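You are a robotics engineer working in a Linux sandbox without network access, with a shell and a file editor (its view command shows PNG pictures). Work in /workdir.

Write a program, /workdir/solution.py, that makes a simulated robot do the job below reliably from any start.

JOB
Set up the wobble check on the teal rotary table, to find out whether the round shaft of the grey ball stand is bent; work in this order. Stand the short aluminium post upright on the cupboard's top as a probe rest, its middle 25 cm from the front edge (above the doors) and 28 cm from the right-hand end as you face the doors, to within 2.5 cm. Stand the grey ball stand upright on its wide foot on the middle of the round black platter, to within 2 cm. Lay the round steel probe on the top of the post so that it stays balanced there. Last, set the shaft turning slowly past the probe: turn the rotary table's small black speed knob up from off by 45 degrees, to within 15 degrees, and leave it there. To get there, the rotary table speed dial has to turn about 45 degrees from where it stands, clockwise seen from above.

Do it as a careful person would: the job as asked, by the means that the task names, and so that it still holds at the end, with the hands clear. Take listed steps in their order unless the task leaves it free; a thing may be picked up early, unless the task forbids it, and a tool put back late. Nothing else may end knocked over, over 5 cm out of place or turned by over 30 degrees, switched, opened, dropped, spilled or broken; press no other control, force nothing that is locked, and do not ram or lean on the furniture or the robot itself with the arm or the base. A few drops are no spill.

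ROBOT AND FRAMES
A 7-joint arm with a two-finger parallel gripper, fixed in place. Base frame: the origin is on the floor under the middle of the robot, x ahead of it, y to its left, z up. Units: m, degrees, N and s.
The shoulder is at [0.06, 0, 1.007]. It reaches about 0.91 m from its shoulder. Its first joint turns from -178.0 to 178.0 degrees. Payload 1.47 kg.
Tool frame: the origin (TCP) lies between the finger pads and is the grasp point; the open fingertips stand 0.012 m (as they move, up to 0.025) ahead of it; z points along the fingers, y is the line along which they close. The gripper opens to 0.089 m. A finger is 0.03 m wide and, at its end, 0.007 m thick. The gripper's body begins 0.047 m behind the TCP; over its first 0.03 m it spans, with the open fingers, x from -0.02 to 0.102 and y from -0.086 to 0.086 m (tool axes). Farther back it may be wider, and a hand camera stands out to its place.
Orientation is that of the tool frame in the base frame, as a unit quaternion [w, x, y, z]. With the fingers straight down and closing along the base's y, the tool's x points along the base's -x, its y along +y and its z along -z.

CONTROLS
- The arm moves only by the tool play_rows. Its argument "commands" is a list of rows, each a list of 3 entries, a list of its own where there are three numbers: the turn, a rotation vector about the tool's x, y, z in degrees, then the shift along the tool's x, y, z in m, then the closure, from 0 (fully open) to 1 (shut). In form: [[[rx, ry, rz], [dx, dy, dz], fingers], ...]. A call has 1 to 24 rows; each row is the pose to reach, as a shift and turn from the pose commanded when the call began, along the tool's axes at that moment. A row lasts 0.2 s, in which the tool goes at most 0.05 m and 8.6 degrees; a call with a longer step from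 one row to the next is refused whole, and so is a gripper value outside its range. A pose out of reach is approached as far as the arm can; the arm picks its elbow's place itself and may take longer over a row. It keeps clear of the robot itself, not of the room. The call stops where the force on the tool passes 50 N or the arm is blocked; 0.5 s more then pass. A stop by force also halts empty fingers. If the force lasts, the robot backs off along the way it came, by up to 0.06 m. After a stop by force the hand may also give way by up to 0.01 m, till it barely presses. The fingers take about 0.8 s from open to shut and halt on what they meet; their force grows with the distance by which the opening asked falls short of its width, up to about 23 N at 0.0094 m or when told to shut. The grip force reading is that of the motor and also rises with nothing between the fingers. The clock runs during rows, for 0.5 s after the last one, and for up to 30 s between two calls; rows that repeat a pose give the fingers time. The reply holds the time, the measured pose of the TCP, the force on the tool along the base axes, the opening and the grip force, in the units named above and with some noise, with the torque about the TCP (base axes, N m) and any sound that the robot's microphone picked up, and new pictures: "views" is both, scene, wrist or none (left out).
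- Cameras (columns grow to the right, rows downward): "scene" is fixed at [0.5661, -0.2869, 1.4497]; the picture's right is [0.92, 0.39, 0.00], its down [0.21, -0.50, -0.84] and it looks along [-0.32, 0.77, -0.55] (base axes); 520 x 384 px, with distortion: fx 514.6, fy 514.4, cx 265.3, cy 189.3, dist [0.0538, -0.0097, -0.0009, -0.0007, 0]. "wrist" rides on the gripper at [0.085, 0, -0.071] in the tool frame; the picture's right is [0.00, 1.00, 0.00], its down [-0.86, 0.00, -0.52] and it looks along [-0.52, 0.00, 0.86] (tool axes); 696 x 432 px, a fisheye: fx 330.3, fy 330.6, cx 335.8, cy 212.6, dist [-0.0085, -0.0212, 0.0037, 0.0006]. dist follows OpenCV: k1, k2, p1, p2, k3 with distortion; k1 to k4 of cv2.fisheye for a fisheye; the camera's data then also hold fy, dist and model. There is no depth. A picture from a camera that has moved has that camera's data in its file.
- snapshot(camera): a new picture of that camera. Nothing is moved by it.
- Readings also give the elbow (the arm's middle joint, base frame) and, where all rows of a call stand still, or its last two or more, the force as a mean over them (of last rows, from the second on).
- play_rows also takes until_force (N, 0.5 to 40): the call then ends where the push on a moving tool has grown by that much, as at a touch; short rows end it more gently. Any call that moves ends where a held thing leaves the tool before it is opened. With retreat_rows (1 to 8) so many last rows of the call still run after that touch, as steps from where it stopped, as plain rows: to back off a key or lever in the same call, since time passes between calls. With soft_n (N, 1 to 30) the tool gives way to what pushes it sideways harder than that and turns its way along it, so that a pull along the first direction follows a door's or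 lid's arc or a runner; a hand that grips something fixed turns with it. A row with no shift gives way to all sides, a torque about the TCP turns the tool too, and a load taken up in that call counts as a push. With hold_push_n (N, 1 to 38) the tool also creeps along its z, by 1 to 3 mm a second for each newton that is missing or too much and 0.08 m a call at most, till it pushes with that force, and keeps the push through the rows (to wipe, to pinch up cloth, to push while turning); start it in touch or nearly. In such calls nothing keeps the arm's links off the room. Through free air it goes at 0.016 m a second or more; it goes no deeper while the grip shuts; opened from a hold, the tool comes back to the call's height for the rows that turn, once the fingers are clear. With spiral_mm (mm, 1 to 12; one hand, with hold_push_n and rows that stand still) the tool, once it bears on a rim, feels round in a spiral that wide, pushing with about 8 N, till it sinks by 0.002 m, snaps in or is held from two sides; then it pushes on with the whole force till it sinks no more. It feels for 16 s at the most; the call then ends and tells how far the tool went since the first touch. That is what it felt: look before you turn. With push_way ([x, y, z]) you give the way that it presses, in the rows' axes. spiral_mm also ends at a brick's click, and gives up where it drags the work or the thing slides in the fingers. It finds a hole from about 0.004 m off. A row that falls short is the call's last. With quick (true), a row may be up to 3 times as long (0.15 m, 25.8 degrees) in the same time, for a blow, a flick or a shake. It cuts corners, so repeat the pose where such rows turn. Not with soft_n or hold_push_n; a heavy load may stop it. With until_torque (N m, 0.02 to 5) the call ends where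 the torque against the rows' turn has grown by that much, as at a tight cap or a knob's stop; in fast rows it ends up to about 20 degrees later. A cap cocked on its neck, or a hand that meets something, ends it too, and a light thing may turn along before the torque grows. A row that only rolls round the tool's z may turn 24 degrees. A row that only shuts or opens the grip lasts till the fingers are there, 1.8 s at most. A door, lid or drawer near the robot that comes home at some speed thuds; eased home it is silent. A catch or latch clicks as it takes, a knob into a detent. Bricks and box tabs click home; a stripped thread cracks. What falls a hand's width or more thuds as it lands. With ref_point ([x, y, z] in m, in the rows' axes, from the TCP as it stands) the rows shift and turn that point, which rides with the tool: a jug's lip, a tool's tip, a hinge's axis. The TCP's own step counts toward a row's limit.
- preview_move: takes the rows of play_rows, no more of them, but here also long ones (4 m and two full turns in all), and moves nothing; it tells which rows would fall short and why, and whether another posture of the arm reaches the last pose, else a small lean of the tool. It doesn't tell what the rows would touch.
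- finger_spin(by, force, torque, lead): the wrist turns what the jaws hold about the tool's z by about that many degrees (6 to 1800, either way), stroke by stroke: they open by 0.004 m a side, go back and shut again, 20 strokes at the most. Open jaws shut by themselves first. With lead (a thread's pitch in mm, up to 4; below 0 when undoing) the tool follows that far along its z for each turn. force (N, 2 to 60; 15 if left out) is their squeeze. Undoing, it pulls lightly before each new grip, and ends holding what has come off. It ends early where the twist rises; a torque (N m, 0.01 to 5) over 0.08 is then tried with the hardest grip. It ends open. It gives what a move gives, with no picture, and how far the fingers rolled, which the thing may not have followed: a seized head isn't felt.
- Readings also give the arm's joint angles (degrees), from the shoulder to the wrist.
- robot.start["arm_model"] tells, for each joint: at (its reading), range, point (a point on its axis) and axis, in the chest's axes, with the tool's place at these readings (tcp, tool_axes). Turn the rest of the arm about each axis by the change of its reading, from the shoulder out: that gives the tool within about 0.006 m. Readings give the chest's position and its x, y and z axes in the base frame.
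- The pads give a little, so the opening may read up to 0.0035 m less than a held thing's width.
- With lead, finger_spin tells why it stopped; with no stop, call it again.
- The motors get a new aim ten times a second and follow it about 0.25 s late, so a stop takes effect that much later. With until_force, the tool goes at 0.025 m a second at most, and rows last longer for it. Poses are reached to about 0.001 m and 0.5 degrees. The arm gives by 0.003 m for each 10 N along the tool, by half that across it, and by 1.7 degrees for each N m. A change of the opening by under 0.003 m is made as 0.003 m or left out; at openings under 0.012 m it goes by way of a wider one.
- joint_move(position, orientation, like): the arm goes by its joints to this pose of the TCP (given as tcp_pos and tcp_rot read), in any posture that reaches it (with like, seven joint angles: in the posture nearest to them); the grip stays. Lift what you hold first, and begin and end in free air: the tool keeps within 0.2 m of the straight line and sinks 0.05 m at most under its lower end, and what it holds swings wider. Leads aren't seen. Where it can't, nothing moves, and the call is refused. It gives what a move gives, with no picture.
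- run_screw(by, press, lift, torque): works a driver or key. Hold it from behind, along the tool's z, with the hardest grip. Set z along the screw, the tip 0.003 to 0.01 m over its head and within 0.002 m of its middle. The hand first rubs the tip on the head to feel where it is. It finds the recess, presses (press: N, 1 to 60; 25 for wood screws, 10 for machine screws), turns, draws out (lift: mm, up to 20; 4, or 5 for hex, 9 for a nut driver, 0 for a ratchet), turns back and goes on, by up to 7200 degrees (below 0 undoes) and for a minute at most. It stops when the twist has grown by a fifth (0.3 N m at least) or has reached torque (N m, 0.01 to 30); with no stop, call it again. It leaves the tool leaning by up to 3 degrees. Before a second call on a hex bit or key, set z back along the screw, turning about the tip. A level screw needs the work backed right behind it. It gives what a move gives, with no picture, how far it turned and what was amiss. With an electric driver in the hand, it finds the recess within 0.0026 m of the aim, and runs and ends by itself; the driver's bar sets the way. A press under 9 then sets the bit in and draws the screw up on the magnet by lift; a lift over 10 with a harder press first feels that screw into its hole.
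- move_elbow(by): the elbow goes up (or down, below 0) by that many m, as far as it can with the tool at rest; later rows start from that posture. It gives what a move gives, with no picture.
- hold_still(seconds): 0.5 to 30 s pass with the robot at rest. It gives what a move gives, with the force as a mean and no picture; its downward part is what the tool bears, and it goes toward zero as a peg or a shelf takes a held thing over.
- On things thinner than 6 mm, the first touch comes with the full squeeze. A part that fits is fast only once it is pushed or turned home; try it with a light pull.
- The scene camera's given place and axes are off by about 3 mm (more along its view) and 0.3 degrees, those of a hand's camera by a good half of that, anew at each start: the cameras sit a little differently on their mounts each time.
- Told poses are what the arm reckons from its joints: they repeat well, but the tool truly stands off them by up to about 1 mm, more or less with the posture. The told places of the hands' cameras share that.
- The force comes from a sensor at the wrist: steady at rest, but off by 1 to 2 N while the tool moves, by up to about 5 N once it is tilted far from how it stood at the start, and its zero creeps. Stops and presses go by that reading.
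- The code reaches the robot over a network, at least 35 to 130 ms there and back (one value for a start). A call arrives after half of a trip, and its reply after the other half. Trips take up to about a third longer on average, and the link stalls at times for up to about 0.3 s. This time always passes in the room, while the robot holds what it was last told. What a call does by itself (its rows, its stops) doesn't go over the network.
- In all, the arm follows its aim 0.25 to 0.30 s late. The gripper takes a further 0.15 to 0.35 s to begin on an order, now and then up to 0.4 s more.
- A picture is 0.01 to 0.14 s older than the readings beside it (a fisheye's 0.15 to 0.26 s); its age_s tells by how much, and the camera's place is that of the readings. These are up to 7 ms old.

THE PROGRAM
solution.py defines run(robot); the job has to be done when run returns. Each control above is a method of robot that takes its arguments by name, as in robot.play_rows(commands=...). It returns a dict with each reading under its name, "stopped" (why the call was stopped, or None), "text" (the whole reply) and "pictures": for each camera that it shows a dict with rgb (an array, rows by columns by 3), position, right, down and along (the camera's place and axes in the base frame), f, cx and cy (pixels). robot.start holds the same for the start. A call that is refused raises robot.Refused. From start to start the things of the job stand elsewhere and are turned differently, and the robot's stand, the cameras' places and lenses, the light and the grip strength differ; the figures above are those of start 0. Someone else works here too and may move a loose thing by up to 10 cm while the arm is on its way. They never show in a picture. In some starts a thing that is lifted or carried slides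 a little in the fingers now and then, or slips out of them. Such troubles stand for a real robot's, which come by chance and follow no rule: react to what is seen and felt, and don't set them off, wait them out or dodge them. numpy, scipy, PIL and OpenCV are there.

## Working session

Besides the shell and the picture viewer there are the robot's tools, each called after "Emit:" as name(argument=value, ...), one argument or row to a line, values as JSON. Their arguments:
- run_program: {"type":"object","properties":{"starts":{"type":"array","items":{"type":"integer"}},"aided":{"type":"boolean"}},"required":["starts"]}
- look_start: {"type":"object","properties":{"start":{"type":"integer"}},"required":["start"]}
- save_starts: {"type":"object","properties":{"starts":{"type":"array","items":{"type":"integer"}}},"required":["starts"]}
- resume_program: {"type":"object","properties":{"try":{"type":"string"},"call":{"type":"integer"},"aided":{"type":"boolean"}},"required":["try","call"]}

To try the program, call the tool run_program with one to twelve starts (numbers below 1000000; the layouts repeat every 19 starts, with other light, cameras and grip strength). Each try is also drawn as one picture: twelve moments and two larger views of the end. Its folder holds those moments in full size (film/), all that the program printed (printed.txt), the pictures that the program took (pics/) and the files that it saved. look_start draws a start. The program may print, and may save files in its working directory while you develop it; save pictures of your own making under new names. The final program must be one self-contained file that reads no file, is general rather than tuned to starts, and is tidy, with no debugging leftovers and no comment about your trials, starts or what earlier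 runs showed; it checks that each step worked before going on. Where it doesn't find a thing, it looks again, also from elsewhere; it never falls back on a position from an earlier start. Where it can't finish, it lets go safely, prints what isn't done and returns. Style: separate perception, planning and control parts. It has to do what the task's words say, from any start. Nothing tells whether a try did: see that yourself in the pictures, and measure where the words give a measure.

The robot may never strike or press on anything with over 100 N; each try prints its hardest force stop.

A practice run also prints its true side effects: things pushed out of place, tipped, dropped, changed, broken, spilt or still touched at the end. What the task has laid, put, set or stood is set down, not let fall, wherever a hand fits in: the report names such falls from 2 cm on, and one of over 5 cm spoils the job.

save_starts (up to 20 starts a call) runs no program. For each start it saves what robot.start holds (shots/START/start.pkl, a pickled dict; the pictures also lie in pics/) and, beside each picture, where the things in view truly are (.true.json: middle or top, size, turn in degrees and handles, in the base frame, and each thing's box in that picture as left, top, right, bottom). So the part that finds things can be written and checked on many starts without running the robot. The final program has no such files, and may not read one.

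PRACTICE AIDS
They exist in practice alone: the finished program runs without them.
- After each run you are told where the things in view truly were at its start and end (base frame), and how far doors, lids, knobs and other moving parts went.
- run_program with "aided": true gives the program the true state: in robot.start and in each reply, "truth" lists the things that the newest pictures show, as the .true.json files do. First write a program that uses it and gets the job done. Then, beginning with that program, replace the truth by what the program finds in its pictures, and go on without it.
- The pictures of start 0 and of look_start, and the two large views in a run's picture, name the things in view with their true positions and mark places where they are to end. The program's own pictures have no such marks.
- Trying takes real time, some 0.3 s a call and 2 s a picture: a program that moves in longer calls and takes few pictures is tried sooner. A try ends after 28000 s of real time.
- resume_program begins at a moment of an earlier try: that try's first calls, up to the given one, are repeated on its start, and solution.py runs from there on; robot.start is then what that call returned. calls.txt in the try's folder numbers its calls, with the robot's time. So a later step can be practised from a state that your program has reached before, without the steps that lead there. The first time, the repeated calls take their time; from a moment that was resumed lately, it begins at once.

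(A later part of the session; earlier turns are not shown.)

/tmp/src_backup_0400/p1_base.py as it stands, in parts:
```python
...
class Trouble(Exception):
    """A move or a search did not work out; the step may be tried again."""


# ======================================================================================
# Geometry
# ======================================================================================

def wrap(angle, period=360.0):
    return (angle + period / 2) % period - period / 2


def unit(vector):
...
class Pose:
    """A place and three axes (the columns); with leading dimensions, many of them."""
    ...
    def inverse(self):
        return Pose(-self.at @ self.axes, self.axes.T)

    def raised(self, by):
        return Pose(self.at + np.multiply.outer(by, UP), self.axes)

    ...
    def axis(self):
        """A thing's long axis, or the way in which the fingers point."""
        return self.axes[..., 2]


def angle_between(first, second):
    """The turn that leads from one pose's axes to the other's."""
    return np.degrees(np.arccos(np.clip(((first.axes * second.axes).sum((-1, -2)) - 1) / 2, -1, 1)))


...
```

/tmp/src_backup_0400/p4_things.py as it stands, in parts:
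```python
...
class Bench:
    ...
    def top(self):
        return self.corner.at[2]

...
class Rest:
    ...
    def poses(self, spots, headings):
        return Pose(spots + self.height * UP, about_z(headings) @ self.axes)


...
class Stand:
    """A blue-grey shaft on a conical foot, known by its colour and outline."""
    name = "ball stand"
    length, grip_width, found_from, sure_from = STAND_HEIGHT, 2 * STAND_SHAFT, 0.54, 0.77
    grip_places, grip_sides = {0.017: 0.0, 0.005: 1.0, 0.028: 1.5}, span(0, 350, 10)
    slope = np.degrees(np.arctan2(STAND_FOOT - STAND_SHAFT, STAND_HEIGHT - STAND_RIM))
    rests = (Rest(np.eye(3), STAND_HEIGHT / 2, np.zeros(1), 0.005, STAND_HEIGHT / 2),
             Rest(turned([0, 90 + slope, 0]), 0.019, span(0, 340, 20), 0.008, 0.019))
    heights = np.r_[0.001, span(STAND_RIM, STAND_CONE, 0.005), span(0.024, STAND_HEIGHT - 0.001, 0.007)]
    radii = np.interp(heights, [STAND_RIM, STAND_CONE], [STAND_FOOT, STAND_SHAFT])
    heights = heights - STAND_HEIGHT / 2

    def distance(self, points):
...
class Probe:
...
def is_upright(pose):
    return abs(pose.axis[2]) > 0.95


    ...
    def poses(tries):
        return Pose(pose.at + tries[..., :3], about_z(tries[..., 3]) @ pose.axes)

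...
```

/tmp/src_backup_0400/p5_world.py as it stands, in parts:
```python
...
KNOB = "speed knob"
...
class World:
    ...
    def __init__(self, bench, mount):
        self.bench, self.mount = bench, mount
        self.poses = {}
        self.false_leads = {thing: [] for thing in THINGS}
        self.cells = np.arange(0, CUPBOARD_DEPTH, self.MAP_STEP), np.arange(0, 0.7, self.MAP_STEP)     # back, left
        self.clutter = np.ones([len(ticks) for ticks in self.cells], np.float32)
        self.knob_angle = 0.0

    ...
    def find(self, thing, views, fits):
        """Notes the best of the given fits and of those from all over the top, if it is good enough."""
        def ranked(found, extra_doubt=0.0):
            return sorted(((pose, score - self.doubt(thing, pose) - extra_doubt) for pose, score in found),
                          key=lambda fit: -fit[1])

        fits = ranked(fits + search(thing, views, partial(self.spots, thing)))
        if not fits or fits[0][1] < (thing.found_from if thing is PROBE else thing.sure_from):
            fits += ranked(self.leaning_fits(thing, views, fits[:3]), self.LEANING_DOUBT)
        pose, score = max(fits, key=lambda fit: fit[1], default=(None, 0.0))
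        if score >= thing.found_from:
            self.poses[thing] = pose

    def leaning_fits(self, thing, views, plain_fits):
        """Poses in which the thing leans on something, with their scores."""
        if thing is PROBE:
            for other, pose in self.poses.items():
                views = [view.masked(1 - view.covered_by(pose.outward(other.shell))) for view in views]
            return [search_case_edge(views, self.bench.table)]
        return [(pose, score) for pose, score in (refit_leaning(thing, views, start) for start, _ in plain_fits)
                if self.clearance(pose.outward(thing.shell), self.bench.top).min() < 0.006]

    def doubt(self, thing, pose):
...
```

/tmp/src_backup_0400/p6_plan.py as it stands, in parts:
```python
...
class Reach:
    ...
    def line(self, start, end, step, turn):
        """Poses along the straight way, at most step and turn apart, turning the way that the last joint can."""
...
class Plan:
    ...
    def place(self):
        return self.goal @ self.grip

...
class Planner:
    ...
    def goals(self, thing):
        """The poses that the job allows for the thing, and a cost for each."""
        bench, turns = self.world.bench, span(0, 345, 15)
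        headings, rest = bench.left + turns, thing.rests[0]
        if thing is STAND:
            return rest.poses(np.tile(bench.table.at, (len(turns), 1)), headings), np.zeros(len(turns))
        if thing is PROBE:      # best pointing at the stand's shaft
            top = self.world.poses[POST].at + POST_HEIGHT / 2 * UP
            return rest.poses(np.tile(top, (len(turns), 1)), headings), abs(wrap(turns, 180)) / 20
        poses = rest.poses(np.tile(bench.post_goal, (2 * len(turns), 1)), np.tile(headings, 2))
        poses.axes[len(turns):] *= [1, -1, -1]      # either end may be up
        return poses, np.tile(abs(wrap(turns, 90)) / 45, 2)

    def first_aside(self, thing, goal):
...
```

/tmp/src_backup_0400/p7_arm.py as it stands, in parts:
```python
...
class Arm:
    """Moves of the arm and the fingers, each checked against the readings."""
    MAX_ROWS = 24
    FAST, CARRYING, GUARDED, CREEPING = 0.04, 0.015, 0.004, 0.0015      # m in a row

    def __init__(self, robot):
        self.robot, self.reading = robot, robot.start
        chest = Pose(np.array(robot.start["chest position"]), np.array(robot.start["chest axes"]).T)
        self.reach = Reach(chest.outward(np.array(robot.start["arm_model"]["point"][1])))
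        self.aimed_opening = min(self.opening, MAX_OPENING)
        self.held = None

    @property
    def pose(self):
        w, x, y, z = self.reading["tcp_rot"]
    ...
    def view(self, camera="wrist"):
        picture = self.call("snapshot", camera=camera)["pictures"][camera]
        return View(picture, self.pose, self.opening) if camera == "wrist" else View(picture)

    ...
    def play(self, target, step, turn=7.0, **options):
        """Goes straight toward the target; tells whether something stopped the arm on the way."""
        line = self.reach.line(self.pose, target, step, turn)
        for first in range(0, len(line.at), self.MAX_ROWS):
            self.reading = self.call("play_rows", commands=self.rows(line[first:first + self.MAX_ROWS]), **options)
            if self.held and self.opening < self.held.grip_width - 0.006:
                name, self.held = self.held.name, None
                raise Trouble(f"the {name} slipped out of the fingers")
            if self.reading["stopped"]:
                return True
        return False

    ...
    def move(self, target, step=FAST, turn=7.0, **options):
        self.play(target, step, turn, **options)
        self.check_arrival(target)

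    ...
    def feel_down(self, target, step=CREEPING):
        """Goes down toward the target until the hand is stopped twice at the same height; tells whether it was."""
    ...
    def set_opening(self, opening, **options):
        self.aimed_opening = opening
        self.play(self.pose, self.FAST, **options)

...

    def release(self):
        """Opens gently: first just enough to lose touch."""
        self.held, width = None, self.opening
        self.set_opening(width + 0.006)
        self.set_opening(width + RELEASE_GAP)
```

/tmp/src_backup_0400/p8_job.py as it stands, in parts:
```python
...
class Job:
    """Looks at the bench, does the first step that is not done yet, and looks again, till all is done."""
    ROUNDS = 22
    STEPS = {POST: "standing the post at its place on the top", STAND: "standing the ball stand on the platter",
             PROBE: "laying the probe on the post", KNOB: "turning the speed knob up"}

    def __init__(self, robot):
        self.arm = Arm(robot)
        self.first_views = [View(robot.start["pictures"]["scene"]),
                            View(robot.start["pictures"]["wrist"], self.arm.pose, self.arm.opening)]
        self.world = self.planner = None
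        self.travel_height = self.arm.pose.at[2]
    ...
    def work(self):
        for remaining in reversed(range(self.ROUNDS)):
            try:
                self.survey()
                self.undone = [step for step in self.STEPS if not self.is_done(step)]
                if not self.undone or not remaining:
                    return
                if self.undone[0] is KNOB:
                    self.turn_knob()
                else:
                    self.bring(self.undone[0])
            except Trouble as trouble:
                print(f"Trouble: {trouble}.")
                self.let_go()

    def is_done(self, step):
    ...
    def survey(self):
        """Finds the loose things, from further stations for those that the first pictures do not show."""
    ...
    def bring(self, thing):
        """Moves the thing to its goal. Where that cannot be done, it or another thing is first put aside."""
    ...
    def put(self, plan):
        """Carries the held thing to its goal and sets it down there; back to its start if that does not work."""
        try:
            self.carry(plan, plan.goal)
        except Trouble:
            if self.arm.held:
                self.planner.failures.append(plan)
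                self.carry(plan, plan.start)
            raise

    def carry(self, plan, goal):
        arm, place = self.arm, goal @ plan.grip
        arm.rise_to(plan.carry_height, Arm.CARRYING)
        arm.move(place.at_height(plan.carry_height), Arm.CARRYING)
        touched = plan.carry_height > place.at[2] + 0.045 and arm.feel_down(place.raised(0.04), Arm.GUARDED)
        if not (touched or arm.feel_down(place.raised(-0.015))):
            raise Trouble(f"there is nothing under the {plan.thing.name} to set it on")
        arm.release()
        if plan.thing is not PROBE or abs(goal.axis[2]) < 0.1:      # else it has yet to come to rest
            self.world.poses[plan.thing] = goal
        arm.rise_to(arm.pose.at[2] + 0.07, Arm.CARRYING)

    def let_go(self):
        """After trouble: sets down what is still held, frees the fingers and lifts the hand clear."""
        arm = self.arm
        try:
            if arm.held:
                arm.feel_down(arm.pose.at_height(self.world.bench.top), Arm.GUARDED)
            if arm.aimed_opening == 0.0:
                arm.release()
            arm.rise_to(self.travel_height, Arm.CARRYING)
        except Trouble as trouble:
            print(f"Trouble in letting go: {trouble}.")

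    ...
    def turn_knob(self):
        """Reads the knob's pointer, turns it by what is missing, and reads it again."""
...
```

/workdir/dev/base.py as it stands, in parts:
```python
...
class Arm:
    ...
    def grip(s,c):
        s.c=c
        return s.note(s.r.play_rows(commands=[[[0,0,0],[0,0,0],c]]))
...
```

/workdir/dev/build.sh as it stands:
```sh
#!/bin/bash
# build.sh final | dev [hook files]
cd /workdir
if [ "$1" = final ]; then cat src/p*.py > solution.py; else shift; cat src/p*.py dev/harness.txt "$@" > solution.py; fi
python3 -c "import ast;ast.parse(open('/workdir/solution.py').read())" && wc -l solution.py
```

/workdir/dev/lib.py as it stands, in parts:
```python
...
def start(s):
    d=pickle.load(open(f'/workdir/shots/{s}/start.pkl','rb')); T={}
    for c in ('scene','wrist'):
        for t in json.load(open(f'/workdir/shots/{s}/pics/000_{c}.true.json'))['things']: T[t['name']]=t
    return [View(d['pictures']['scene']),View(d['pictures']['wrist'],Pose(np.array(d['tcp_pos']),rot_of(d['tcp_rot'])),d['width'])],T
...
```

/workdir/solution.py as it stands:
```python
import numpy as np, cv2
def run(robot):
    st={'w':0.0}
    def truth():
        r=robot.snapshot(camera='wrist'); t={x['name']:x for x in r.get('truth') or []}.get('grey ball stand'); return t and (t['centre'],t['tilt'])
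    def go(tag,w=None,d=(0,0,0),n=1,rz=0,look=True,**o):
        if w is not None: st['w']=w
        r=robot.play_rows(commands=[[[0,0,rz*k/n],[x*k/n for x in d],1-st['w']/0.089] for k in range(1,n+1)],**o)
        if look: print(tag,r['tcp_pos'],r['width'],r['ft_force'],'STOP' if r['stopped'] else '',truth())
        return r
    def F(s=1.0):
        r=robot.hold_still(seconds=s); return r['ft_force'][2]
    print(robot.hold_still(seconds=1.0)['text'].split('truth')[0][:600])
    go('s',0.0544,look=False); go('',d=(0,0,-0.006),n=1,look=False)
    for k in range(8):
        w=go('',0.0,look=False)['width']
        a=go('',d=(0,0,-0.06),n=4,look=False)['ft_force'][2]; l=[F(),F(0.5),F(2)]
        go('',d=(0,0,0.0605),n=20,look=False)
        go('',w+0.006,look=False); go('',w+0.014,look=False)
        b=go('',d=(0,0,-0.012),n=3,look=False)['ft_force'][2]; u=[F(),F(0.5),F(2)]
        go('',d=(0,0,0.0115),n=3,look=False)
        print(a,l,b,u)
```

```bash
cd /workdir; python3 - <<'E'
def sub(f,a,b):
    s=open(f).read(); assert s.count(a)==1,(f,a); open(f,'w').write(s.replace(a,b))
sub('src/p4_things.py',"{0.017: 0.0, 0.005: 1.0, 0.028: 1.5}","{0.021: 0.0, 0.005: 1.0, 0.029: 1.5}")
# which end of the post is its top
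sub('src/p5_world.py',"""        self.poses = {}
""","""        self.poses = {}
        self.before = {}        # each thing's pose when it last stood upright or left the hand
""")
sub('src/p5_world.py',"""        if score >= thing.found_from:
            self.poses[thing] = pose

""","""        if score >= thing.found_from:
            self.poses[thing] = self.top_first(pose) if thing is POST else pose
            if is_upright(pose):
                self.before[thing] = pose

    def top_first(self, post):
        \"\"\"The post's pose with z toward its top. The ends look alike, but it falls where it leans, top first.\"\"\"
        before = self.before.get(POST, post)
        way = before.axis + before.axis[2] * (post.at - before.at) * [1, 1, 0] / POST_HEIGHT
        return post if is_upright(post) or post.axis @ way > 0 else Pose(post.at, post.axes * [1, -1, -1])

""")
sub('src/p6_plan.py',"""        poses = rest.poses(np.tile(bench.post_goal, (2 * len(turns), 1)), np.tile(headings, 2))
        poses.axes[len(turns):] *= [1, -1, -1]      # either end may be up
        return poses, np.tile(abs(wrap(turns, 90)) / 45, 2)
""","""        return rest.poses(np.tile(bench.post_goal, (len(turns), 1)), headings), abs(wrap(turns, 90)) / 45
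""")
sub('src/p7_arm.py',"""        self.held = None

    @property
    def pose""","""        self.held = self.lost_at = None     # the thing in the hand; the tool's pose when the last one slipped out

    @property
    def pose""")
sub('src/p7_arm.py',"""                name, self.held = self.held.name, None
""","""                reached = np.argmin(np.linalg.norm(line.at - self.pose.at, axis=1) / step
                                    + angle_between(line, self.pose) / turn)
                name, self.held, self.lost_at = self.held.name, None, line[max(reached - self.ROWS_LATE, 0)]
""")
sub('src/p7_arm.py',"""    MAX_ROWS = 24
""","""    MAX_ROWS, ROWS_LATE = 24, 2     # in one call; between an event and the stop
""")
sub('src/p7_arm.py',"""    def release(self):""","""    def is_empty(self):
        \"\"\"Shuts the fingers to find out whether anything is between them.\"\"\"
        self.set_opening(0.0)
        return self.opening < 0.006

    def release(self):""")
sub('src/p8_job.py',"""                self.carry(plan, plan.start)
            raise
""","""                self.carry(plan, plan.start)
            raise
        finally:
            if self.arm.lost_at is not None:
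                self.world.before[plan.thing], self.arm.lost_at = self.arm.lost_at @ plan.grip.inverse(), None
""")
s=open('src/p8_job.py').read()
a=s.index("        touched = plan.carry_height"); b=s.index("    def let_go")
s=s[:a]+'''        self.set_on_support(plan.thing, place)
        self.world.before[plan.thing] = goal
        if plan.thing is not PROBE or abs(goal.axis[2]) < 0.1:      # else it has yet to come to rest
            self.world.poses[plan.thing] = goal

    def set_on_support(self, thing, place):
        """Lowers the held thing till it touches, and leaves it; once more if it has come along with a finger."""
        arm = self.arm
        for _ in range(3):
            touched = arm.pose.at[2] > place.at[2] + 0.045 and arm.feel_down(place.raised(0.04), Arm.GUARDED)
            if not (touched or arm.feel_down(place.raised(-0.015))):
                raise Trouble(f"there is nothing under the {thing.name} to set it on")
            arm.release()
            arm.move(arm.pose.raised(0.09), Arm.CARRYING)
            if arm.is_empty():
                return
            arm.held = thing
        raise Trouble(f"the {thing.name} clings to the fingers")

'''+s[b:]
open('src/p8_job.py','w').write(s)
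sub('src/p8_job.py',"""    ROUNDS = 22
""","""    ROUNDS, PATIENCE = 22, 8        # rounds in all; rounds in a row that may end in trouble
""")
sub('src/p8_job.py',"""        for remaining in reversed(range(self.ROUNDS)):
            try:
                self.survey()
                self.undone = [step for step in self.STEPS if not self.is_done(step)]
                if not self.undone or not remaining:
                    return
                if self.undone[0] is KNOB:
                    self.turn_knob()
                else:
                    self.bring(self.undone[0])
            except Trouble as trouble:
                print(f"Trouble: {trouble}.")
                self.let_go()
""","""        troubles = 0
        for remaining in reversed(range(self.ROUNDS)):
            try:
                self.survey()
                self.undone = [step for step in self.STEPS if not self.is_done(step)]
                if not self.undone or not remaining or troubles >= self.PATIENCE:
                    return
                if self.undone[0] is KNOB:
                    self.turn_knob()
                else:
                    self.bring(self.undone[0])
                troubles = 0
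            except Trouble as trouble:
                print(f"Trouble: {trouble}.")
                self.let_go()
                troubles += 1
""")
E
cat src/p*.py | awk 'length>120{print FNR": "$0}'; cat dev/hook_drop.txt; cat dev/t14.py | head -20
```

```text
# forced drops at a random point of the carry
_carry = Job.carry
_drops = {}
def _drop_carry(self, plan, goal):
    arm, place = self.arm, goal @ plan.grip
    n = _drops.get(plan.thing.name, 0)
    if n < _DROPS[plan.thing.name] and np.linalg.norm((plan.pick.at - place.at)[:2]) > 0.04 and abs(plan.start.axis[2] - goal.axis[2]) < 0.3 and any(np.linalg.norm((goal.at - g)[:2]) < 0.02 for g in (self.world.bench.post_goal, self.world.bench.table.at)):
        _drops[plan.thing.name] = n + 1
        u = _rng.uniform(*_RANGE[plan.thing.name])
        top, far = plan.pick.at_height(plan.carry_height), place.at_height(plan.carry_height)
        if u < 0: line = arm.reach.line(arm.pose, top.raised(u * 0.1), Arm.CARRYING, 7.0)
        else:
            arm.rise_to(plan.carry_height, Arm.CARRYING)
            line = arm.reach.line(arm.pose, far, Arm.CARRYING, 7.0)
        rows = arm.rows(line); k = len(rows) - 1 if u < 0 else min(int(u * len(rows)), len(rows) - 1)
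        rows = rows[max(0, k - 18) * 0:k + 4][:24]
        for row in rows[max(k - 1, 0):]: row[2] = float(1 - (plan.thing.grip_width + 0.004) / MAX_OPENING)
        print('FORCED', plan.thing.name, round(u, 2))
        arm.reading = arm.call('play_rows', commands=rows)
        arm.held = None
        raise Trouble(f"the {plan.thing.name} slipped out of the fingers")
    return _carry(self, plan, goal)
Job.carry = _drop_carry
def _hook(job, r):
    global _rng
    _rng = np.random.default_rng(int(np.asarray(r.start['pictures']['scene']['rgb']).sum()))
_DROPS = {'post': 1, 'ball stand': 1, 'probe': 1}; _RANGE = {'post': (0.3, 0.8), 'ball stand': (0.1, 0.6), 'probe': (0.65, 0.95)}
import sys,re,os; sys.path.insert(0,'/workdir/dev')
from lib import *
def bench_of(r):
    t=open(f'/workdir/runs/{r}/log.txt').read()
    f=lambda s:np.array(s.split(),float)
    m=re.findall(r'table \[(.*?)\] (\S+) mount \[(.*?)\]',t,re.S)[-1]; c=re.findall(r'corner \[(.*?)\] (\S+)',t)[-1]
    return World(Bench(Pose(f(m[0]),about_z(float(m[1]))),Pose(f(c[0]),about_z(float(c[1])))),f(m[2]))
if __name__=='__main__':
  ring = level(span(0, 345, 15))
  for r in sorted(os.listdir('runs')):
    if r<'006': continue
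    L=load(r); W=bench_of(r); bench=W.bench
    for l in [l for l in L if 'turn_knob' in l['tag']]:
        view=W.prepared(l['v'])
        def match(points, pattern):
            pixels = view.project(points)
            return correlation(sample(view.light, pixels), pattern, sample(view.clear, pixels), 0.1)
        o=[]
        for radii in ((0.0105, 0.012, 0.014, 0.0155),(0.011,0.0125,0.0155,0.017),(0.012,0.013,0.0155,0.0165)):
            rim = np.vstack([radius * ring - 0.005 * UP for radius in radii])
```

```bash
cd /workdir; python3 - <<'E'
def sub(f,a,b):
    s=open(f).read(); assert s.count(a)==1,(f,a); open(f,'w').write(s.replace(a,b))
sub('src/p1_base.py','''tried again."""

''','''tried again."""


class Slip(Trouble):
    """A thing has left the fingers while the tool was at about the given pose."""

    def __init__(self, name, tool):
        super().__init__(f"the {name} slipped out of the fingers")
        self.tool = tool

''')
sub('src/p7_arm.py',"""        self.held = self.lost_at = None     # the thing in the hand; the tool's pose when the last one slipped out
""","""        self.held = None
""")
sub('src/p7_arm.py',"""                name, self.held, self.lost_at = self.held.name, None, line[max(reached - self.ROWS_LATE, 0)]
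                raise Trouble(f"the {name} slipped out of the fingers")
""","""                name, self.held = self.held.name, None
                raise Slip(name, line[max(reached - self.ROWS_LATE, 0)])
""")
sub('src/p8_job.py',"""        finally:
            if self.arm.lost_at is not None:
                self.world.before[plan.thing], self.arm.lost_at = self.arm.lost_at @ plan.grip.inverse(), None
""","")
sub('src/p8_job.py',"""            self.carry(plan, plan.goal)
        except Trouble:
""","""            self.carry(plan, plan.goal)
        except Slip as slip:
            self.world.before[plan.thing] = slip.tool @ plan.grip.inverse()
            raise
        except Trouble:
""")
s=open('dev/hook_drop.txt').read()
s=s.replace("""raise Trouble(f"the {plan.thing.name} slipped out of the fingers")""","raise Slip(plan.thing.name, line[k])")
open('dev/hook_drop.txt','w').write(s)
s=s.replace(" and abs(plan.start.axis[2] - goal.axis[2]) < 0.3","").replace("_DROPS = {'post': 1, 'ball stand': 1, 'probe': 1}; _RANGE = {'post': (0.3, 0.8)","_DROPS = {'post': 2, 'ball stand': 0, 'probe': 0}; _RANGE = {'post': (0.35, 0.95)")
s+="""
_knob0 = Job.bring
def _bring(self, thing):
    if thing is not POST:
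        t = self.arm.robot.truth; print('TOP', t['short post top']['top'], t['short aluminium post']['tilt']); raise _Stop()
    t = self.arm.robot.truth
    if POST in self.world.poses and not is_upright(self.world.poses[POST]):
        print('Dir', round(float(self.world.poses[POST].axis @ (np.array(t['short post top']['top']) - t['short aluminium post']['centre']) / 0.04), 1))
    return _knob0(self, thing)
Job.bring = _bring
"""
open('dev/hook_post.txt','w').write(s)
s=open('dev/hook_tight.txt').read().replace("""raise Trouble(f"the {th.name} slipped out of the fingers")""","raise Slip(th.name, arm.pose)")
open('dev/hook_tight.txt','w').write(s)
E
dev/build.sh dev
```

```text
1785 solution.py
```

Emit:
run_program(
  starts=[2003,2004],
  aided=true,
)

```text
start 2003: the program ran to its end; ended at 205 s after 94 calls; force stops 0; side effects: none; picture: runs/037_start2003/film.png
truly, at the start (base frame, m): short aluminium post middle [0.497, 0.219, 0.924], turned -72.0 degrees; side cupboard top top [0.506, 0.72, 0.82], turned -90.0 degrees; grey ball stand middle [0.457, 0.398, 0.851], turned -79.0 degrees; platter top top [0.525, 0.22, 0.884], turned 180.0 degrees; steel probe middle [0.392, 0.39, 0.828], turned 101.0 degrees; short post top top [0.497, 0.219, 0.964], turned -84.0 degrees; rotary table speed dial middle [0.4, 0.22, 0.887], turned to 0.0 degrees (shut 0.0, open 180.0); rotary table platter middle [0.525, 0.22, 0.88], turned to 0.0 degrees (shut 0.0, open 360.0); rotary table middle [0.48, 0.22, 0.847], turned 180.0 degrees
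truly, at the end (base frame, m): short aluminium post middle [0.525, 0.35, 0.86], turned -91.0 degrees; side cupboard top top [0.506, 0.72, 0.82], turned -90.0 degrees; grey ball stand middle [0.524, 0.219, 0.915], turned -94.0 degrees; platter top top [0.525, 0.22, 0.884], turned 179.0 degrees; steel probe middle [0.523, 0.349, 0.908], turned 90.0 degrees; short post top top [0.525, 0.35, 0.9], turned -103.0 degrees; rotary table speed dial middle [0.4, 0.22, 0.887], turned to 44.3 degrees (shut 0.0, open 180.0); rotary table platter middle [0.525, 0.22, 0.88], turned to -0.6 degrees (shut 0.0, open 360.0); rotary table middle [0.48, 0.22, 0.847], turned -180.0 degrees; rotary table plug middle [0.738, 0.36, 0.95], turned -90.0 degrees; rotary table cord middle [0.681, 0.304, 0.845]; right charger spring contact middle [0.396, 0.512, 0.844], slid to -0.0 (shut 0.0, open 0.003); charger plug middle [0.738, 0.5, 0.95], turned -90.0 degrees; battery charger middle [0.42, 0.54, 0.833], turned 180.0 degrees; charger cord middle [0.624, 0.53, 0.84]; left charger spring contact middle [0.397, 0.568, 0.844], slid to -0.0 (shut 0.0, open 0.003)
truly, parts that move: rotary table speed dial turns from 0 (shut) to 180 (open) degrees: 0 at the start, 0 to 44.3 on the way, 44.3 at the end; rotary table platter turns from 0 (shut) to 360 (open) degrees: 0 at the start, -0.8 to 0 on the way, -0.6 at the end; right charger spring contact slides from 0 (shut) to 3 (open) mm: -0 at the start, -0 to -0 on the way, -0 at the end; left charger spring contact slides from 0 (shut) to 3 (open) mm: -0 at the start, -0 to -0 on the way, -0 at the end
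The wobble check is set up.; real 356; 0 slips

start 2004: the program ran to its end; ended at 205 s after 94 calls; force stops 0; side effects: none; picture: runs/037_start2004/film.png
truly, at the start (base frame, m): short aluminium post middle [0.522, 0.154, 0.924], turned -53.0 degrees; side cupboard top top [0.506, 0.67, 0.82], turned -90.0 degrees; grey ball stand middle [0.446, 0.327, 0.851], turned 107.0 degrees; platter top top [0.525, 0.17, 0.884], turned 180.0 degrees; steel probe middle [0.371, 0.333, 0.828], turned 110.0 degrees; short post top top [0.522, 0.154, 0.964], turned -65.0 degrees; rotary table speed dial middle [0.4, 0.17, 0.887], turned to 0.0 degrees (shut 0.0, open 180.0)
truly, at the end (base frame, m): short aluminium post middle [0.526, 0.305, 0.86], turned 0.0 degrees; side cupboard top top [0.506, 0.67, 0.82], turned -90.0 degrees; grey ball stand middle [0.526, 0.173, 0.915], turned 77.0 degrees; platter top top [0.525, 0.17, 0.884], turned -179.0 degrees; steel probe middle [0.527, 0.307, 0.908], turned 90.0 degrees; short post top top [0.526, 0.305, 0.9], turned -12.0 degrees; rotary table speed dial middle [0.4, 0.17, 0.887], turned to 44.2 degrees (shut 0.0, open 180.0); rotary table platter middle [0.525, 0.17, 0.88], turned to 0.5 degrees (shut 0.0, open 360.0); rotary table middle [0.48, 0.17, 0.847], turned 180.0 degrees; rotary table plug middle [0.738, 0.31, 0.95], turned -90.0 degrees; rotary table cord middle [0.681, 0.254, 0.845]; right charger spring contact middle [0.396, 0.462, 0.844], slid to -0.0 (shut 0.0, open 0.003); charger plug middle [0.738, 0.45, 0.95], turned -90.0 degrees; battery charger middle [0.42, 0.49, 0.833], turned 180.0 degrees; charger cord middle [0.624, 0.48, 0.84]; left charger spring contact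 middle [0.396, 0.518, 0.844], slid to -0.0 (shut 0.0, open 0.003)
truly, parts that move: rotary table speed dial turns from 0 (shut) to 180 (open) degrees: 0 at the start, 0 to 44.2 on the way, 44.2 at the end; rotary table platter turns from 0 (shut) to 360 (open) degrees: 0 at the start, 0 to 0.5 on the way, 0.5 at the end; right charger spring contact slides from 0 (shut) to 3 (open) mm: -0 at the start, -0 to -0 on the way, -0 at the end; left charger spring contact slides from 0 (shut) to 3 (open) mm: -0 at the start, -0 to -0 on the way, -0 at the end; right side cupboard door turns from 0 (shut) to 108 (open) degrees: 0 at the start, 0 to 0 on the way, 0 at the end
The wobble check is set up.; real 334; 0 slips
```

```bash
cd /workdir; cat > /tmp/hook_cling.txt <<'E'
def _hook(job, r):
    arm = job.arm; arm.aimed_opening, arm.held = 0.0, STAND
    job.set_on_support(STAND, arm.pose); arm.view()
    raise _Stop()
E
dev/build.sh dev /tmp/hook_cling.txt dev/hook_resume.txt
```

```text
1796 solution.py
```

Emit:
resume_program(
  try="032_start2004",
  call=41,
  aided=true,
)

```text
start 2004: the program ran to its end; ended at 153 s after 25 calls; force stops 0; side effects: none; picture: runs/038_start2004/film.png
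truly, at the start (base frame, m): short aluminium post middle [0.522, 0.154, 0.924], turned -53.0 degrees; side cupboard top top [0.506, 0.67, 0.82], turned -90.0 degrees; grey ball stand middle [0.446, 0.327, 0.851], turned 107.0 degrees; platter top top [0.525, 0.17, 0.884], turned 180.0 degrees; steel probe middle [0.371, 0.333, 0.828], turned 110.0 degrees; short post top top [0.522, 0.154, 0.964], turned -65.0 degrees; rotary table speed dial middle [0.4, 0.17, 0.887], turned to 0.0 degrees (shut 0.0, open 180.0)
truly, at the end (base frame, m): short aluminium post middle [0.527, 0.304, 0.86], turned 0.0 degrees; grey ball stand middle [0.523, 0.171, 0.915], turned 74.0 degrees; platter top top [0.525, 0.17, 0.884], turned -180.0 degrees; steel probe middle [0.371, 0.333, 0.828], turned 110.0 degrees; short post top top [0.527, 0.304, 0.9], turned -12.0 degrees; rotary table speed dial middle [0.4, 0.17, 0.887], turned to 0.0 degrees (shut 0.0, open 180.0); rotary table platter middle [0.525, 0.17, 0.88], turned to 0.0 degrees (shut 0.0, open 360.0); rotary table middle [0.48, 0.17, 0.847], turned 180.0 degrees; rotary table cord middle [0.681, 0.254, 0.845]; rotary table plug middle [0.738, 0.31, 0.95], turned -90.0 degrees; right charger spring contact middle [0.396, 0.462, 0.844], slid to -0.0 (shut 0.0, open 0.003); charger cord middle [0.624, 0.48, 0.84]; battery charger middle [0.42, 0.49, 0.833], turned 180.0 degrees
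truly, parts that move: rotary table speed dial turns from 0 (shut) to 180 (open) degrees: 0 at the start, 0 to 0 on the way, 0 at the end; right charger spring contact slides from 0 (shut) to 3 (open) mm: -0 at the start, -0 to -0 on the way, -0 at the end; rotary table platter turns from 0 (shut) to 360 (open) degrees: -0.1 at the start, -0.1 to 0.4 on the way, 0 at the end; left charger spring contact slides from 0 (shut) to 3 (open) mm: -0 at the start, -0 to -0 on the way, -0 at the end
has arm_model
HARNESS STOP; real 57; 0 slips
```

```bash
cd /workdir; cut -c1-170 $(ls -d runs/* | tail -1)/log.txt
```

```text
1 feel_down<set_on_support<_hook t109.2 p[0.5259,0.1706,0.9265] a[100.0,0.0,-0.0] F[-0.1,0.0,0.4] w0.0252 q[33,8,-14,115,2,58,-82] STOP stopped in row 6: the force on the
2 feel_down<set_on_support<_hook t110.6 p[0.5256,0.1701,0.9265] a[100.0,0.0,-0.0] F[-0.3,-0.1,0.7] w0.0252 q[33,7,-14,115,2,58,-82] STOP stopped in row 4: the force on th
3 set_opening<release<set_on_support<_hook t111.9 p[0.5256,0.1701,0.9263] a[100.0,0.0,-0.0] F[0.0,0.0,-0.4] w0.0311 q[33,7,-14,115,2,58,-82]   
4 set_opening<release<set_on_support<_hook t113.1 p[0.5256,0.1701,0.9262] a[100.0,0.0,-0.0] F[0.0,0.1,-0.3] w0.0392 q[33,7,-14,115,2,58,-82]   
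5 move<set_on_support<_hook t115.0 p[0.526,0.1707,1.0173] a[100.0,0.0,-0.0] F[-0.3,0.0,-0.1] w0.0392 q[33,4,-13,105,1,72,-81]   
6 set_opening<is_empty<set_on_support<_hook t116.5 p[0.5255,0.1703,1.0161] a[100.0,0.0,-0.0] F[-0.2,-0.2,-0.1] w0.0252 q[33,4,-13,105,1,72,-81]   
7 feel_down<set_on_support<_hook t119.5 p[0.5257,0.1705,0.9718] a[100.0,0.0,-0.0] F[-0.1,-0.3,-0.1] w0.0252 q[32,5,-13,110,1,65,-81]   
8 feel_down<set_on_support<_hook t125.0 p[0.5254,0.1706,0.936] a[100.0,0.0,0.0] F[-0.1,-0.2,0.1] w0.0252 q[32,7,-12,114,2,59,-81]   
9 feel_down<set_on_support<_hook t127.6 p[0.5258,0.1707,0.9264] a[100.0,0.0,0.0] F[-0.1,-0.1,0.6] w0.0252 q[32,8,-12,115,2,58,-81] STOP stopped in row 10: the force on th
10 feel_down<set_on_support<_hook t129.0 p[0.5259,0.1707,0.9264] a[100.0,0.0,0.0] F[0.0,-0.1,0.7] w0.0252 q[32,8,-12,115,2,58,-81] STOP stopped in row 4: the force on the
11 set_opening<release<set_on_support<_hook t130.3 p[0.5258,0.1706,0.9262] a[100.0,0.0,0.0] F[0.0,-0.3,-0.3] w0.0311 q[32,8,-12,115,2,58,-81]   
12 set_opening<release<set_on_support<_hook t131.5 p[0.5259,0.1706,0.9261] a[100.0,0.0,0.0] F[0.2,-0.1,-0.3] w0.0392 q[32,8,-12,115,2,58,-81]   
13 move<set_on_support<_hook t133.4 p[0.5255,0.1713,1.0166] a[100.0,0.0,-0.0] F[0.0,0.1,-0.2] w0.0392 q[31,4,-11,105,1,72,-80]   
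14 set_opening<is_empty<set_on_support<_hook t134.8 p[0.5256,0.1712,1.0163] a[100.0,0.0,-0.0] F[0.0,0.1,0.0] w0.0252 q[31,4,-12,105,1,72,-80]   
15 feel_down<set_on_support<_hook t137.9 p[0.5254,0.1699,0.9712] a[100.0,0.0,0.0] F[-0.2,0.0,0.0] w0.0252 q[31,5,-11,111,1,65,-81]   
16 feel_down<set_on_support<_hook t143.4 p[0.5251,0.1711,0.9353] a[100.0,0.0,0.0] F[-0.3,0.0,0.1] w0.0252 q[30,7,-11,114,2,59,-81]   
17 feel_down<set_on_support<_hook t145.9 p[0.5264,0.1696,0.9265] a[100.0,0.0,0.0] F[0.0,-0.2,0.5] w0.0252 q[30,8,-11,115,2,58,-81] STOP stopped in row 9: the force on the
18 feel_down<set_on_support<_hook t147.2 p[0.5263,0.1697,0.9265] a[100.0,0.0,0.0] F[-0.2,0.0,0.6] w0.0252 q[30,8,-11,115,2,58,-81] STOP stopped in row 3: the force on the
19 set_opening<release<set_on_support<_hook t148.4 p[0.5263,0.1695,0.9265] a[100.0,0.0,-0.0] F[0.0,0.1,0.2] w0.0311 q[30,7,-11,115,2,57,-82]   
20 set_opening<release<set_on_support<_hook t149.7 p[0.5263,0.1695,0.9265] a[100.0,0.0,-0.0] F[0.0,-0.1,0.2] w0.0392 q[30,7,-11,115,2,57,-82]   
21 move<set_on_support<_hook t151.6 p[0.5263,0.1703,1.0162] a[100.0,1.0,-0.0] F[-0.2,0.0,-0.1] w0.0392 q[30,3,-10,105,1,71,-81]   
22 set_opening<is_empty<set_on_support<_hook t153.1 p[0.5264,0.1705,1.0164] a[100.0,1.0,-0.0] F[-0.1,-0.1,-0.1] w0.0 q[30,3,-10,105,1,71,-81]   
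23 SNAP 0 view<_hook<<module>  P[0.527,0.304,0.86]/0/0 S[0.523,0.171,0.915]/74/0 R[0.371,0.333,0.828]/110/0
HARNESS STOP
real 57
```

```bash
cd /workdir; ls; ls src dev; wc -l src/*; cat dev/build.sh; cat dev/hook_post.txt
```

```text
dev
pics
runs
shots
solution.py
src
start0
dev:
a.png
aided1_DO_NOT_RUN.txt
b.png
base.py
build.sh
cam.py
chroma.py
harness.txt
hook_drop.txt
hook_hand.txt
hook_inhand.txt
hook_post.txt
hook_resume.txt
hook_tight.txt
ik.py
lg.sh
lib.py
m_scene_0.png
m_scene_1.png
m_scene_2.png
m_wrist_0.png
m_wrist_1.png
m_wrist_2.png
meas.py
mont.py
sheet.py
slides.py
snaps.py
t1.py
t10.py
t11.py
t12.py
t13.py
t14.py
t15.py
t16.py
t17.py
t18.py
t19.py
t2.py
t20.py
t21.py
t22.py
t23.py
t24.py
t25.py
t26.py
t27.py
t28.py
t29.py
t3.py
t30.py
t31.py
t32.py
t33.py
t34.py
t35.py
t36.py
t37.py
t38.py
t39.py
t4.py
t40.py
t41.py
t42.py
t5.py
t6.py
t7.py
t8.py
t9.py
tab.py

src:
p1_base.py
p2_view.py
p3_bench.py
p4_things.py
p5_world.py
p6_plan.py
p7_arm.py
p8_job.py
  184 src/p1_base.py
  134 src/p2_view.py
  239 src/p3_bench.py
  355 src/p4_things.py
  160 src/p5_world.py
  256 src/p6_plan.py
  115 src/p7_arm.py
  264 src/p8_job.py
 1707 total
#!/bin/bash
# build.sh final | dev [hook files]
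cd /workdir
if [ "$1" = final ]; then cat src/p*.py > solution.py; else shift; cat src/p*.py dev/harness.txt "$@" > solution.py; fi
python3 -c "import ast;ast.parse(open('/workdir/solution.py').read())" && wc -l solution.py
# forced drops at a random point of the carry
_carry = Job.carry
_drops = {}
def _drop_carry(self, plan, goal):
    arm, place = self.arm, goal @ plan.grip
    n = _drops.get(plan.thing.name, 0)
    if n < _DROPS[plan.thing.name] and np.linalg.norm((plan.pick.at - place.at)[:2]) > 0.04 and any(np.linalg.norm((goal.at - g)[:2]) < 0.02 for g in (self.world.bench.post_goal, self.world.bench.table.at)):
        _drops[plan.thing.name] = n + 1
        u = _rng.uniform(*_RANGE[plan.thing.name])
        top, far = plan.pick.at_height(plan.carry_height), place.at_height(plan.carry_height)
        if u < 0: line = arm.reach.line(arm.pose, top.raised(u * 0.1), Arm.CARRYING, 7.0)
        else:
            arm.rise_to(plan.carry_height, Arm.CARRYING)
            line = arm.reach.line(arm.pose, far, Arm.CARRYING, 7.0)
        rows = arm.rows(line); k = len(rows) - 1 if u < 0 else min(int(u * len(rows)), len(rows) - 1)
        rows = rows[max(0, k - 18) * 0:k + 4][:24]
        for row in rows[max(k - 1, 0):]: row[2] = float(1 - (plan.thing.grip_width + 0.004) / MAX_OPENING)
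        print('FORCED', plan.thing.name, round(u, 2))
        arm.reading = arm.call('play_rows', commands=rows)
        arm.held = None
        raise Slip(plan.thing.name, line[k])
    return _carry(self, plan, goal)
Job.carry = _drop_carry
def _hook(job, r):
    global _rng
    _rng = np.random.default_rng(int(np.asarray(r.start['pictures']['scene']['rgb']).sum()))
_DROPS = {'post': 2, 'ball stand': 0, 'probe': 0}; _RANGE = {'post': (0.35, 0.95), 'ball stand': (0.1, 0.6), 'probe': (0.65, 0.95)}

_knob0 = Job.bring
def _bring(self, thing):
    if thing is not POST:
        t = self.arm.robot.truth; print('TOP', t['short post top']['top'], t['short aluminium post']['tilt']); raise _Stop()
    t = self.arm.robot.truth
    if POST in self.world.poses and not is_upright(self.world.poses[POST]):
        print('Dir', round(float(self.world.poses[POST].axis @ (np.array(t['short post top']['top']) - t['short aluminium post']['centre']) / 0.04), 1))
    return _knob0(self, thing)
Job.bring = _bring
```

```bash
cd /workdir; cat src/p8_job.py
```

```text
# ======================================================================================
# The job
# ======================================================================================

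class Job:
    """Looks at the bench, does the first step that is not done yet, and looks again, till all is done."""
    ROUNDS, PATIENCE = 22, 8        # rounds in all; rounds in a row that may end in trouble
    STEPS = {POST: "standing the post at its place on the top", STAND: "standing the ball stand on the platter",
             PROBE: "laying the probe on the post", KNOB: "turning the speed knob up"}

    def __init__(self, robot):
        self.arm = Arm(robot)
        self.first_views = [View(robot.start["pictures"]["scene"]),
                            View(robot.start["pictures"]["wrist"], self.arm.pose, self.arm.opening)]
        self.world = self.planner = None
        self.travel_height = self.arm.pose.at[2]
        self.undone = list(self.STEPS)
        self.set_down = set()       # the things that the hand has set down at their goals, each after those before it
        self.freed = None           # a thing that could not be grasped, and for which room has just been made

    def run(self):
        try:
            self.work()
        except Exception as error:      # whatever went wrong, the hand must not stay as it is
            print(f"Stopped by an error: {error!r}.")
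            self.let_go()
        if self.undone:
            print("Not done: " + "; ".join(self.STEPS[step] for step in self.undone) + ".")
        else:
            print("The wobble check is set up.")

    def work(self):
        troubles = 0
        for remaining in reversed(range(self.ROUNDS)):
            try:
                self.survey()
                self.undone = [step for step in self.STEPS if not self.is_done(step)]
                if not self.undone or not remaining or troubles >= self.PATIENCE:
                    return
                if self.undone[0] is KNOB:
                    self.turn_knob()
                else:
                    self.bring(self.undone[0])
                troubles = 0
            except Trouble as trouble:
                print(f"Trouble: {trouble}.")
                self.let_go()
                troubles += 1

    def is_done(self, step):
        world, poses = self.world, self.world.poses
        if step is KNOB:
            return abs(world.knob_angle - KNOB_TURN) < 7
        if step not in poses or step not in self.set_down:
            return False
        if step is PROBE:
            return POST in poses and world.lies_on(poses[PROBE], poses[POST]) \
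                and np.linalg.norm((poses[PROBE].at - poses[POST].at)[:2]) < 0.014
        goal, allowed = (world.bench.post_goal, 0.016) if step is POST else (world.bench.table.at, 0.013)
        return is_upright(poses[step]) and np.linalg.norm(poses[step].at - step.length / 2 * UP - goal) < allowed

    # ---- looking

    def look(self):
        return self.world.prepared(self.arm.view())

    def views_from(self, table, stations):
        """Pictures from those of the stations that the arm can get to."""
        views = []
        self.arm.rise_to(self.travel_height)
        if self.arm.aimed_opening < MAX_OPENING - 0.003:
            self.arm.set_opening(MAX_OPENING)
        for station in stations:
            try:
                self.arm.fly(station_pose(table, station))
                views.append(self.arm.view())
            except Trouble as trouble:
                print(f"No picture from one place: {trouble}.")
        if not views:
            raise Trouble("the arm cannot get to where it would see the bench")
        return views

    def look_around(self):
        """The rotary table's rough place: from the first pictures, or else from more of them, all around."""
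        views, shoulder = list(self.first_views), self.arm.reach.shoulder
        self.first_views = []
        for heading in (0, 50, -50, 100, -100, None):
            rough = find_table(views)
            if rough is not None:
                return rough
            if heading is not None:
                self.arm.fly(Pose(shoulder + 0.33 * level(heading) + 0.25 * UP, tool_axes(heading, 50.0)))
                views = views[-2:] + [self.arm.view(), self.arm.view("scene")]
        raise Trouble("the rotary table is not to be seen")

    def learn_bench(self):
        """Measures the rotary table and the cupboard's top; returns the pictures that show the loose things best."""
        rough = self.look_around()
        self.travel_height = rough[2] + 0.19
        views = []
        for stations in ((FROM_LEFT, OVER_KNOB) + SURVEYS[0], (OVER_LEFT, OVER_BACK)):
            views += self.views_from(table_pose(rough), stations)
            rough, _ = match_table(views, rough)
            try:
                table, mount = fit_table(views, rough)
                self.world = World(Bench(table, find_corner(views, table)), mount)
            except Trouble as trouble:
                print(f"Looking again: {trouble}.")
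                continue
            self.planner = Planner(self.world, self.arm.reach)
            return views[-2:]
        raise Trouble("the bench could not be measured")

    def survey(self):
        """Finds the loose things, from further stations for those that the first pictures do not show."""
        views = self.learn_bench() if self.world is None else None
        overview, missing = None, THINGS
        for stations in SURVEYS:
            views = [self.world.prepared(view) for view in views or self.views_from(self.world.bench.table, stations)]
            if not self.world.bench.is_in_place(views):
                self.world, self.first_views = None, views
                raise Trouble("the rotary table is no longer where it was measured")
            overview, missing = overview or views, self.world.update(missing, views)
            if not missing:
                self.world.map_clutter(overview)
                return
            views = None
        for thing in missing:
            self.world.false_leads[thing].clear()

    # ---- moving the things

    def bring(self, thing):
        """Moves the thing to its goal. Where that cannot be done, it or another thing is first put aside."""
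        if thing not in self.world.poses:
            raise Trouble(f"the {thing.name} is not to be seen")
        goals, costs = self.planner.goals(thing)
        freed, self.freed = self.freed, None
        waiting = freed is not thing and freed in self.world.poses      # it must go before it is boxed in again
        obstacle = freed if waiting else self.planner.first_aside(thing, goals[0])
        plan = None if obstacle else self.choose(thing, goals, costs)
        if plan:
            self.put(self.take(plan))
            self.set_down.add(thing)
            return
        stuck = obstacle or thing
        for aside in self.planner.crowd_around(stuck):
            plan = self.choose(aside, *self.planner.spare_places(aside))
            if plan:
                self.freed = stuck
                self.put(self.take(plan))
                self.freed = None if aside is stuck else stuck
                return
        raise Trouble(f"there is no room to move the {stuck.name}")

    def choose(self, thing, goals, costs):
        plans = islice(self.planner.plans(thing, goals, costs, self.arm.pose), 25)
        return next((plan for plan in plans if self.arm.can_follow(plan.waypoints)), None)

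    def take(self, plan):
        """Closes the fingers on the thing, looking twice on the way down; returns the plan as it turned out."""
        arm, world, thing = self.arm, self.world, plan.thing
        self.planner.failures.append(plan)      # until the thing is in the hand
        arm.aimed_opening = plan.opening
        arm.move(plan.pick.at_height(plan.approach_height))
        if plan.approach_height > plan.pick.at[2] + HOVER + 0.005:
            arm.move(plan.pick.raised(HOVER))
        plan = replace(plan, start=world.confirm(thing, self.look()))
        floor, top = height_range(thing, plan.start)
        arm.move(plan.pick.raised(top + 0.012 - plan.lowest), Arm.CARRYING)
        world.confirm(thing, self.look())

        gap = plan.lowest - floor
        if gap > 0.008:
            blocked = arm.feel_down(plan.pick, Arm.GUARDED)
        else:       # a flat grasp: the surface is felt for, as the fingertips must all but reach it
            arm.feel_down(plan.pick.raised(-gap - 0.009))
            blocked = arm.pose.at[2] > plan.pick.at[2] - gap + 0.008
            if not blocked:
                arm.move(plan.pick.at_height(arm.pose.at[2] + gap), Arm.GUARDED)
        if blocked:
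            raise Trouble(f"the fingers met something on their way to the {thing.name}")
        arm.close_on(thing.grip_width, thing.name)
        arm.held = thing
        del world.poses[thing]
        world.false_leads[thing].clear()
        self.planner.failures.clear()
        self.set_down -= set(THINGS[THINGS.index(thing):])
        return plan

    def put(self, plan):
        """Carries the held thing to its goal and sets it down there; back to its start if that does not work."""
        try:
            self.carry(plan, plan.goal)
        except Slip as slip:
            self.world.before[plan.thing] = slip.tool @ plan.grip.inverse()
            raise
        except Trouble:
            if self.arm.held:
                self.planner.failures.append(plan)
                self.carry(plan, plan.start)
            raise

    def carry(self, plan, goal):
        arm, place = self.arm, goal @ plan.grip
        arm.rise_to(plan.carry_height, Arm.CARRYING)
        arm.move(place.at_height(plan.carry_height), Arm.CARRYING)
        self.set_on_support(plan.thing, place)
        self.world.before[plan.thing] = goal
        if plan.thing is not PROBE or abs(goal.axis[2]) < 0.1:      # else it has yet to come to rest
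            self.world.poses[plan.thing] = goal

    def set_on_support(self, thing, place):
        """Lowers the held thing till it touches, and leaves it; once more if it has come along with a finger."""
        arm = self.arm
        for _ in range(3):
            touched = arm.pose.at[2] > place.at[2] + 0.045 and arm.feel_down(place.raised(0.04), Arm.GUARDED)
            if not (touched or arm.feel_down(place.raised(-0.015))):
                raise Trouble(f"there is nothing under the {thing.name} to set it on")
            arm.release()
            arm.move(arm.pose.raised(0.09), Arm.CARRYING)
            if arm.is_empty():
                return
            arm.held = thing
        raise Trouble(f"the {thing.name} clings to the fingers")

    def let_go(self):
        """After trouble: sets down what is still held, frees the fingers and lifts the hand clear."""
        arm = self.arm
        try:
            if arm.held:
                arm.feel_down(arm.pose.at_height(self.world.bench.top), Arm.GUARDED)
            if arm.aimed_opening == 0.0:
                arm.release()
            arm.rise_to(self.travel_height, Arm.CARRYING)
        except Trouble as trouble:
            print(f"Trouble in letting go: {trouble}.")

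    # ---- the knob

    def turn_knob(self):
        """Reads the knob's pointer, turns it by what is missing, and reads it again."""
        arm, world = self.arm, self.world
        hold = Pose(world.bench.knob + KNOB_GRIP * UP, self.planner.knob_axes())
        arm.move(hold.at_height(self.travel_height))
        arm.aimed_opening = KNOB_OPENING
        arm.move(hold.raised(0.06))
        middle, world.knob_angle = read_knob(self.look(), world.bench)
        if self.is_done(KNOB):
            return
        hold = Pose(middle + KNOB_GRIP * UP, hold.axes)
        arm.move(hold.raised(0.035), Arm.CARRYING)
        if arm.feel_down(hold, Arm.GUARDED):
            raise Trouble("the fingers met something on their way to the speed knob")
        arm.close_on(2 * KNOB_RADIUS, KNOB, soft_n=4.0)
        turn = np.clip(world.knob_angle - KNOB_TURN, -KNOB_TURN - 5, KNOB_TURN)
        arm.play(Pose(arm.pose.at, about_z(turn) @ arm.pose.axes), Arm.GUARDED, 4.0, soft_n=4.0)
        arm.release()
        arm.move(arm.pose.raised(0.06), Arm.CARRYING)
        _, world.knob_angle = read_knob(self.look(), world.bench)


def run(robot):
    Job(robot).run()
```

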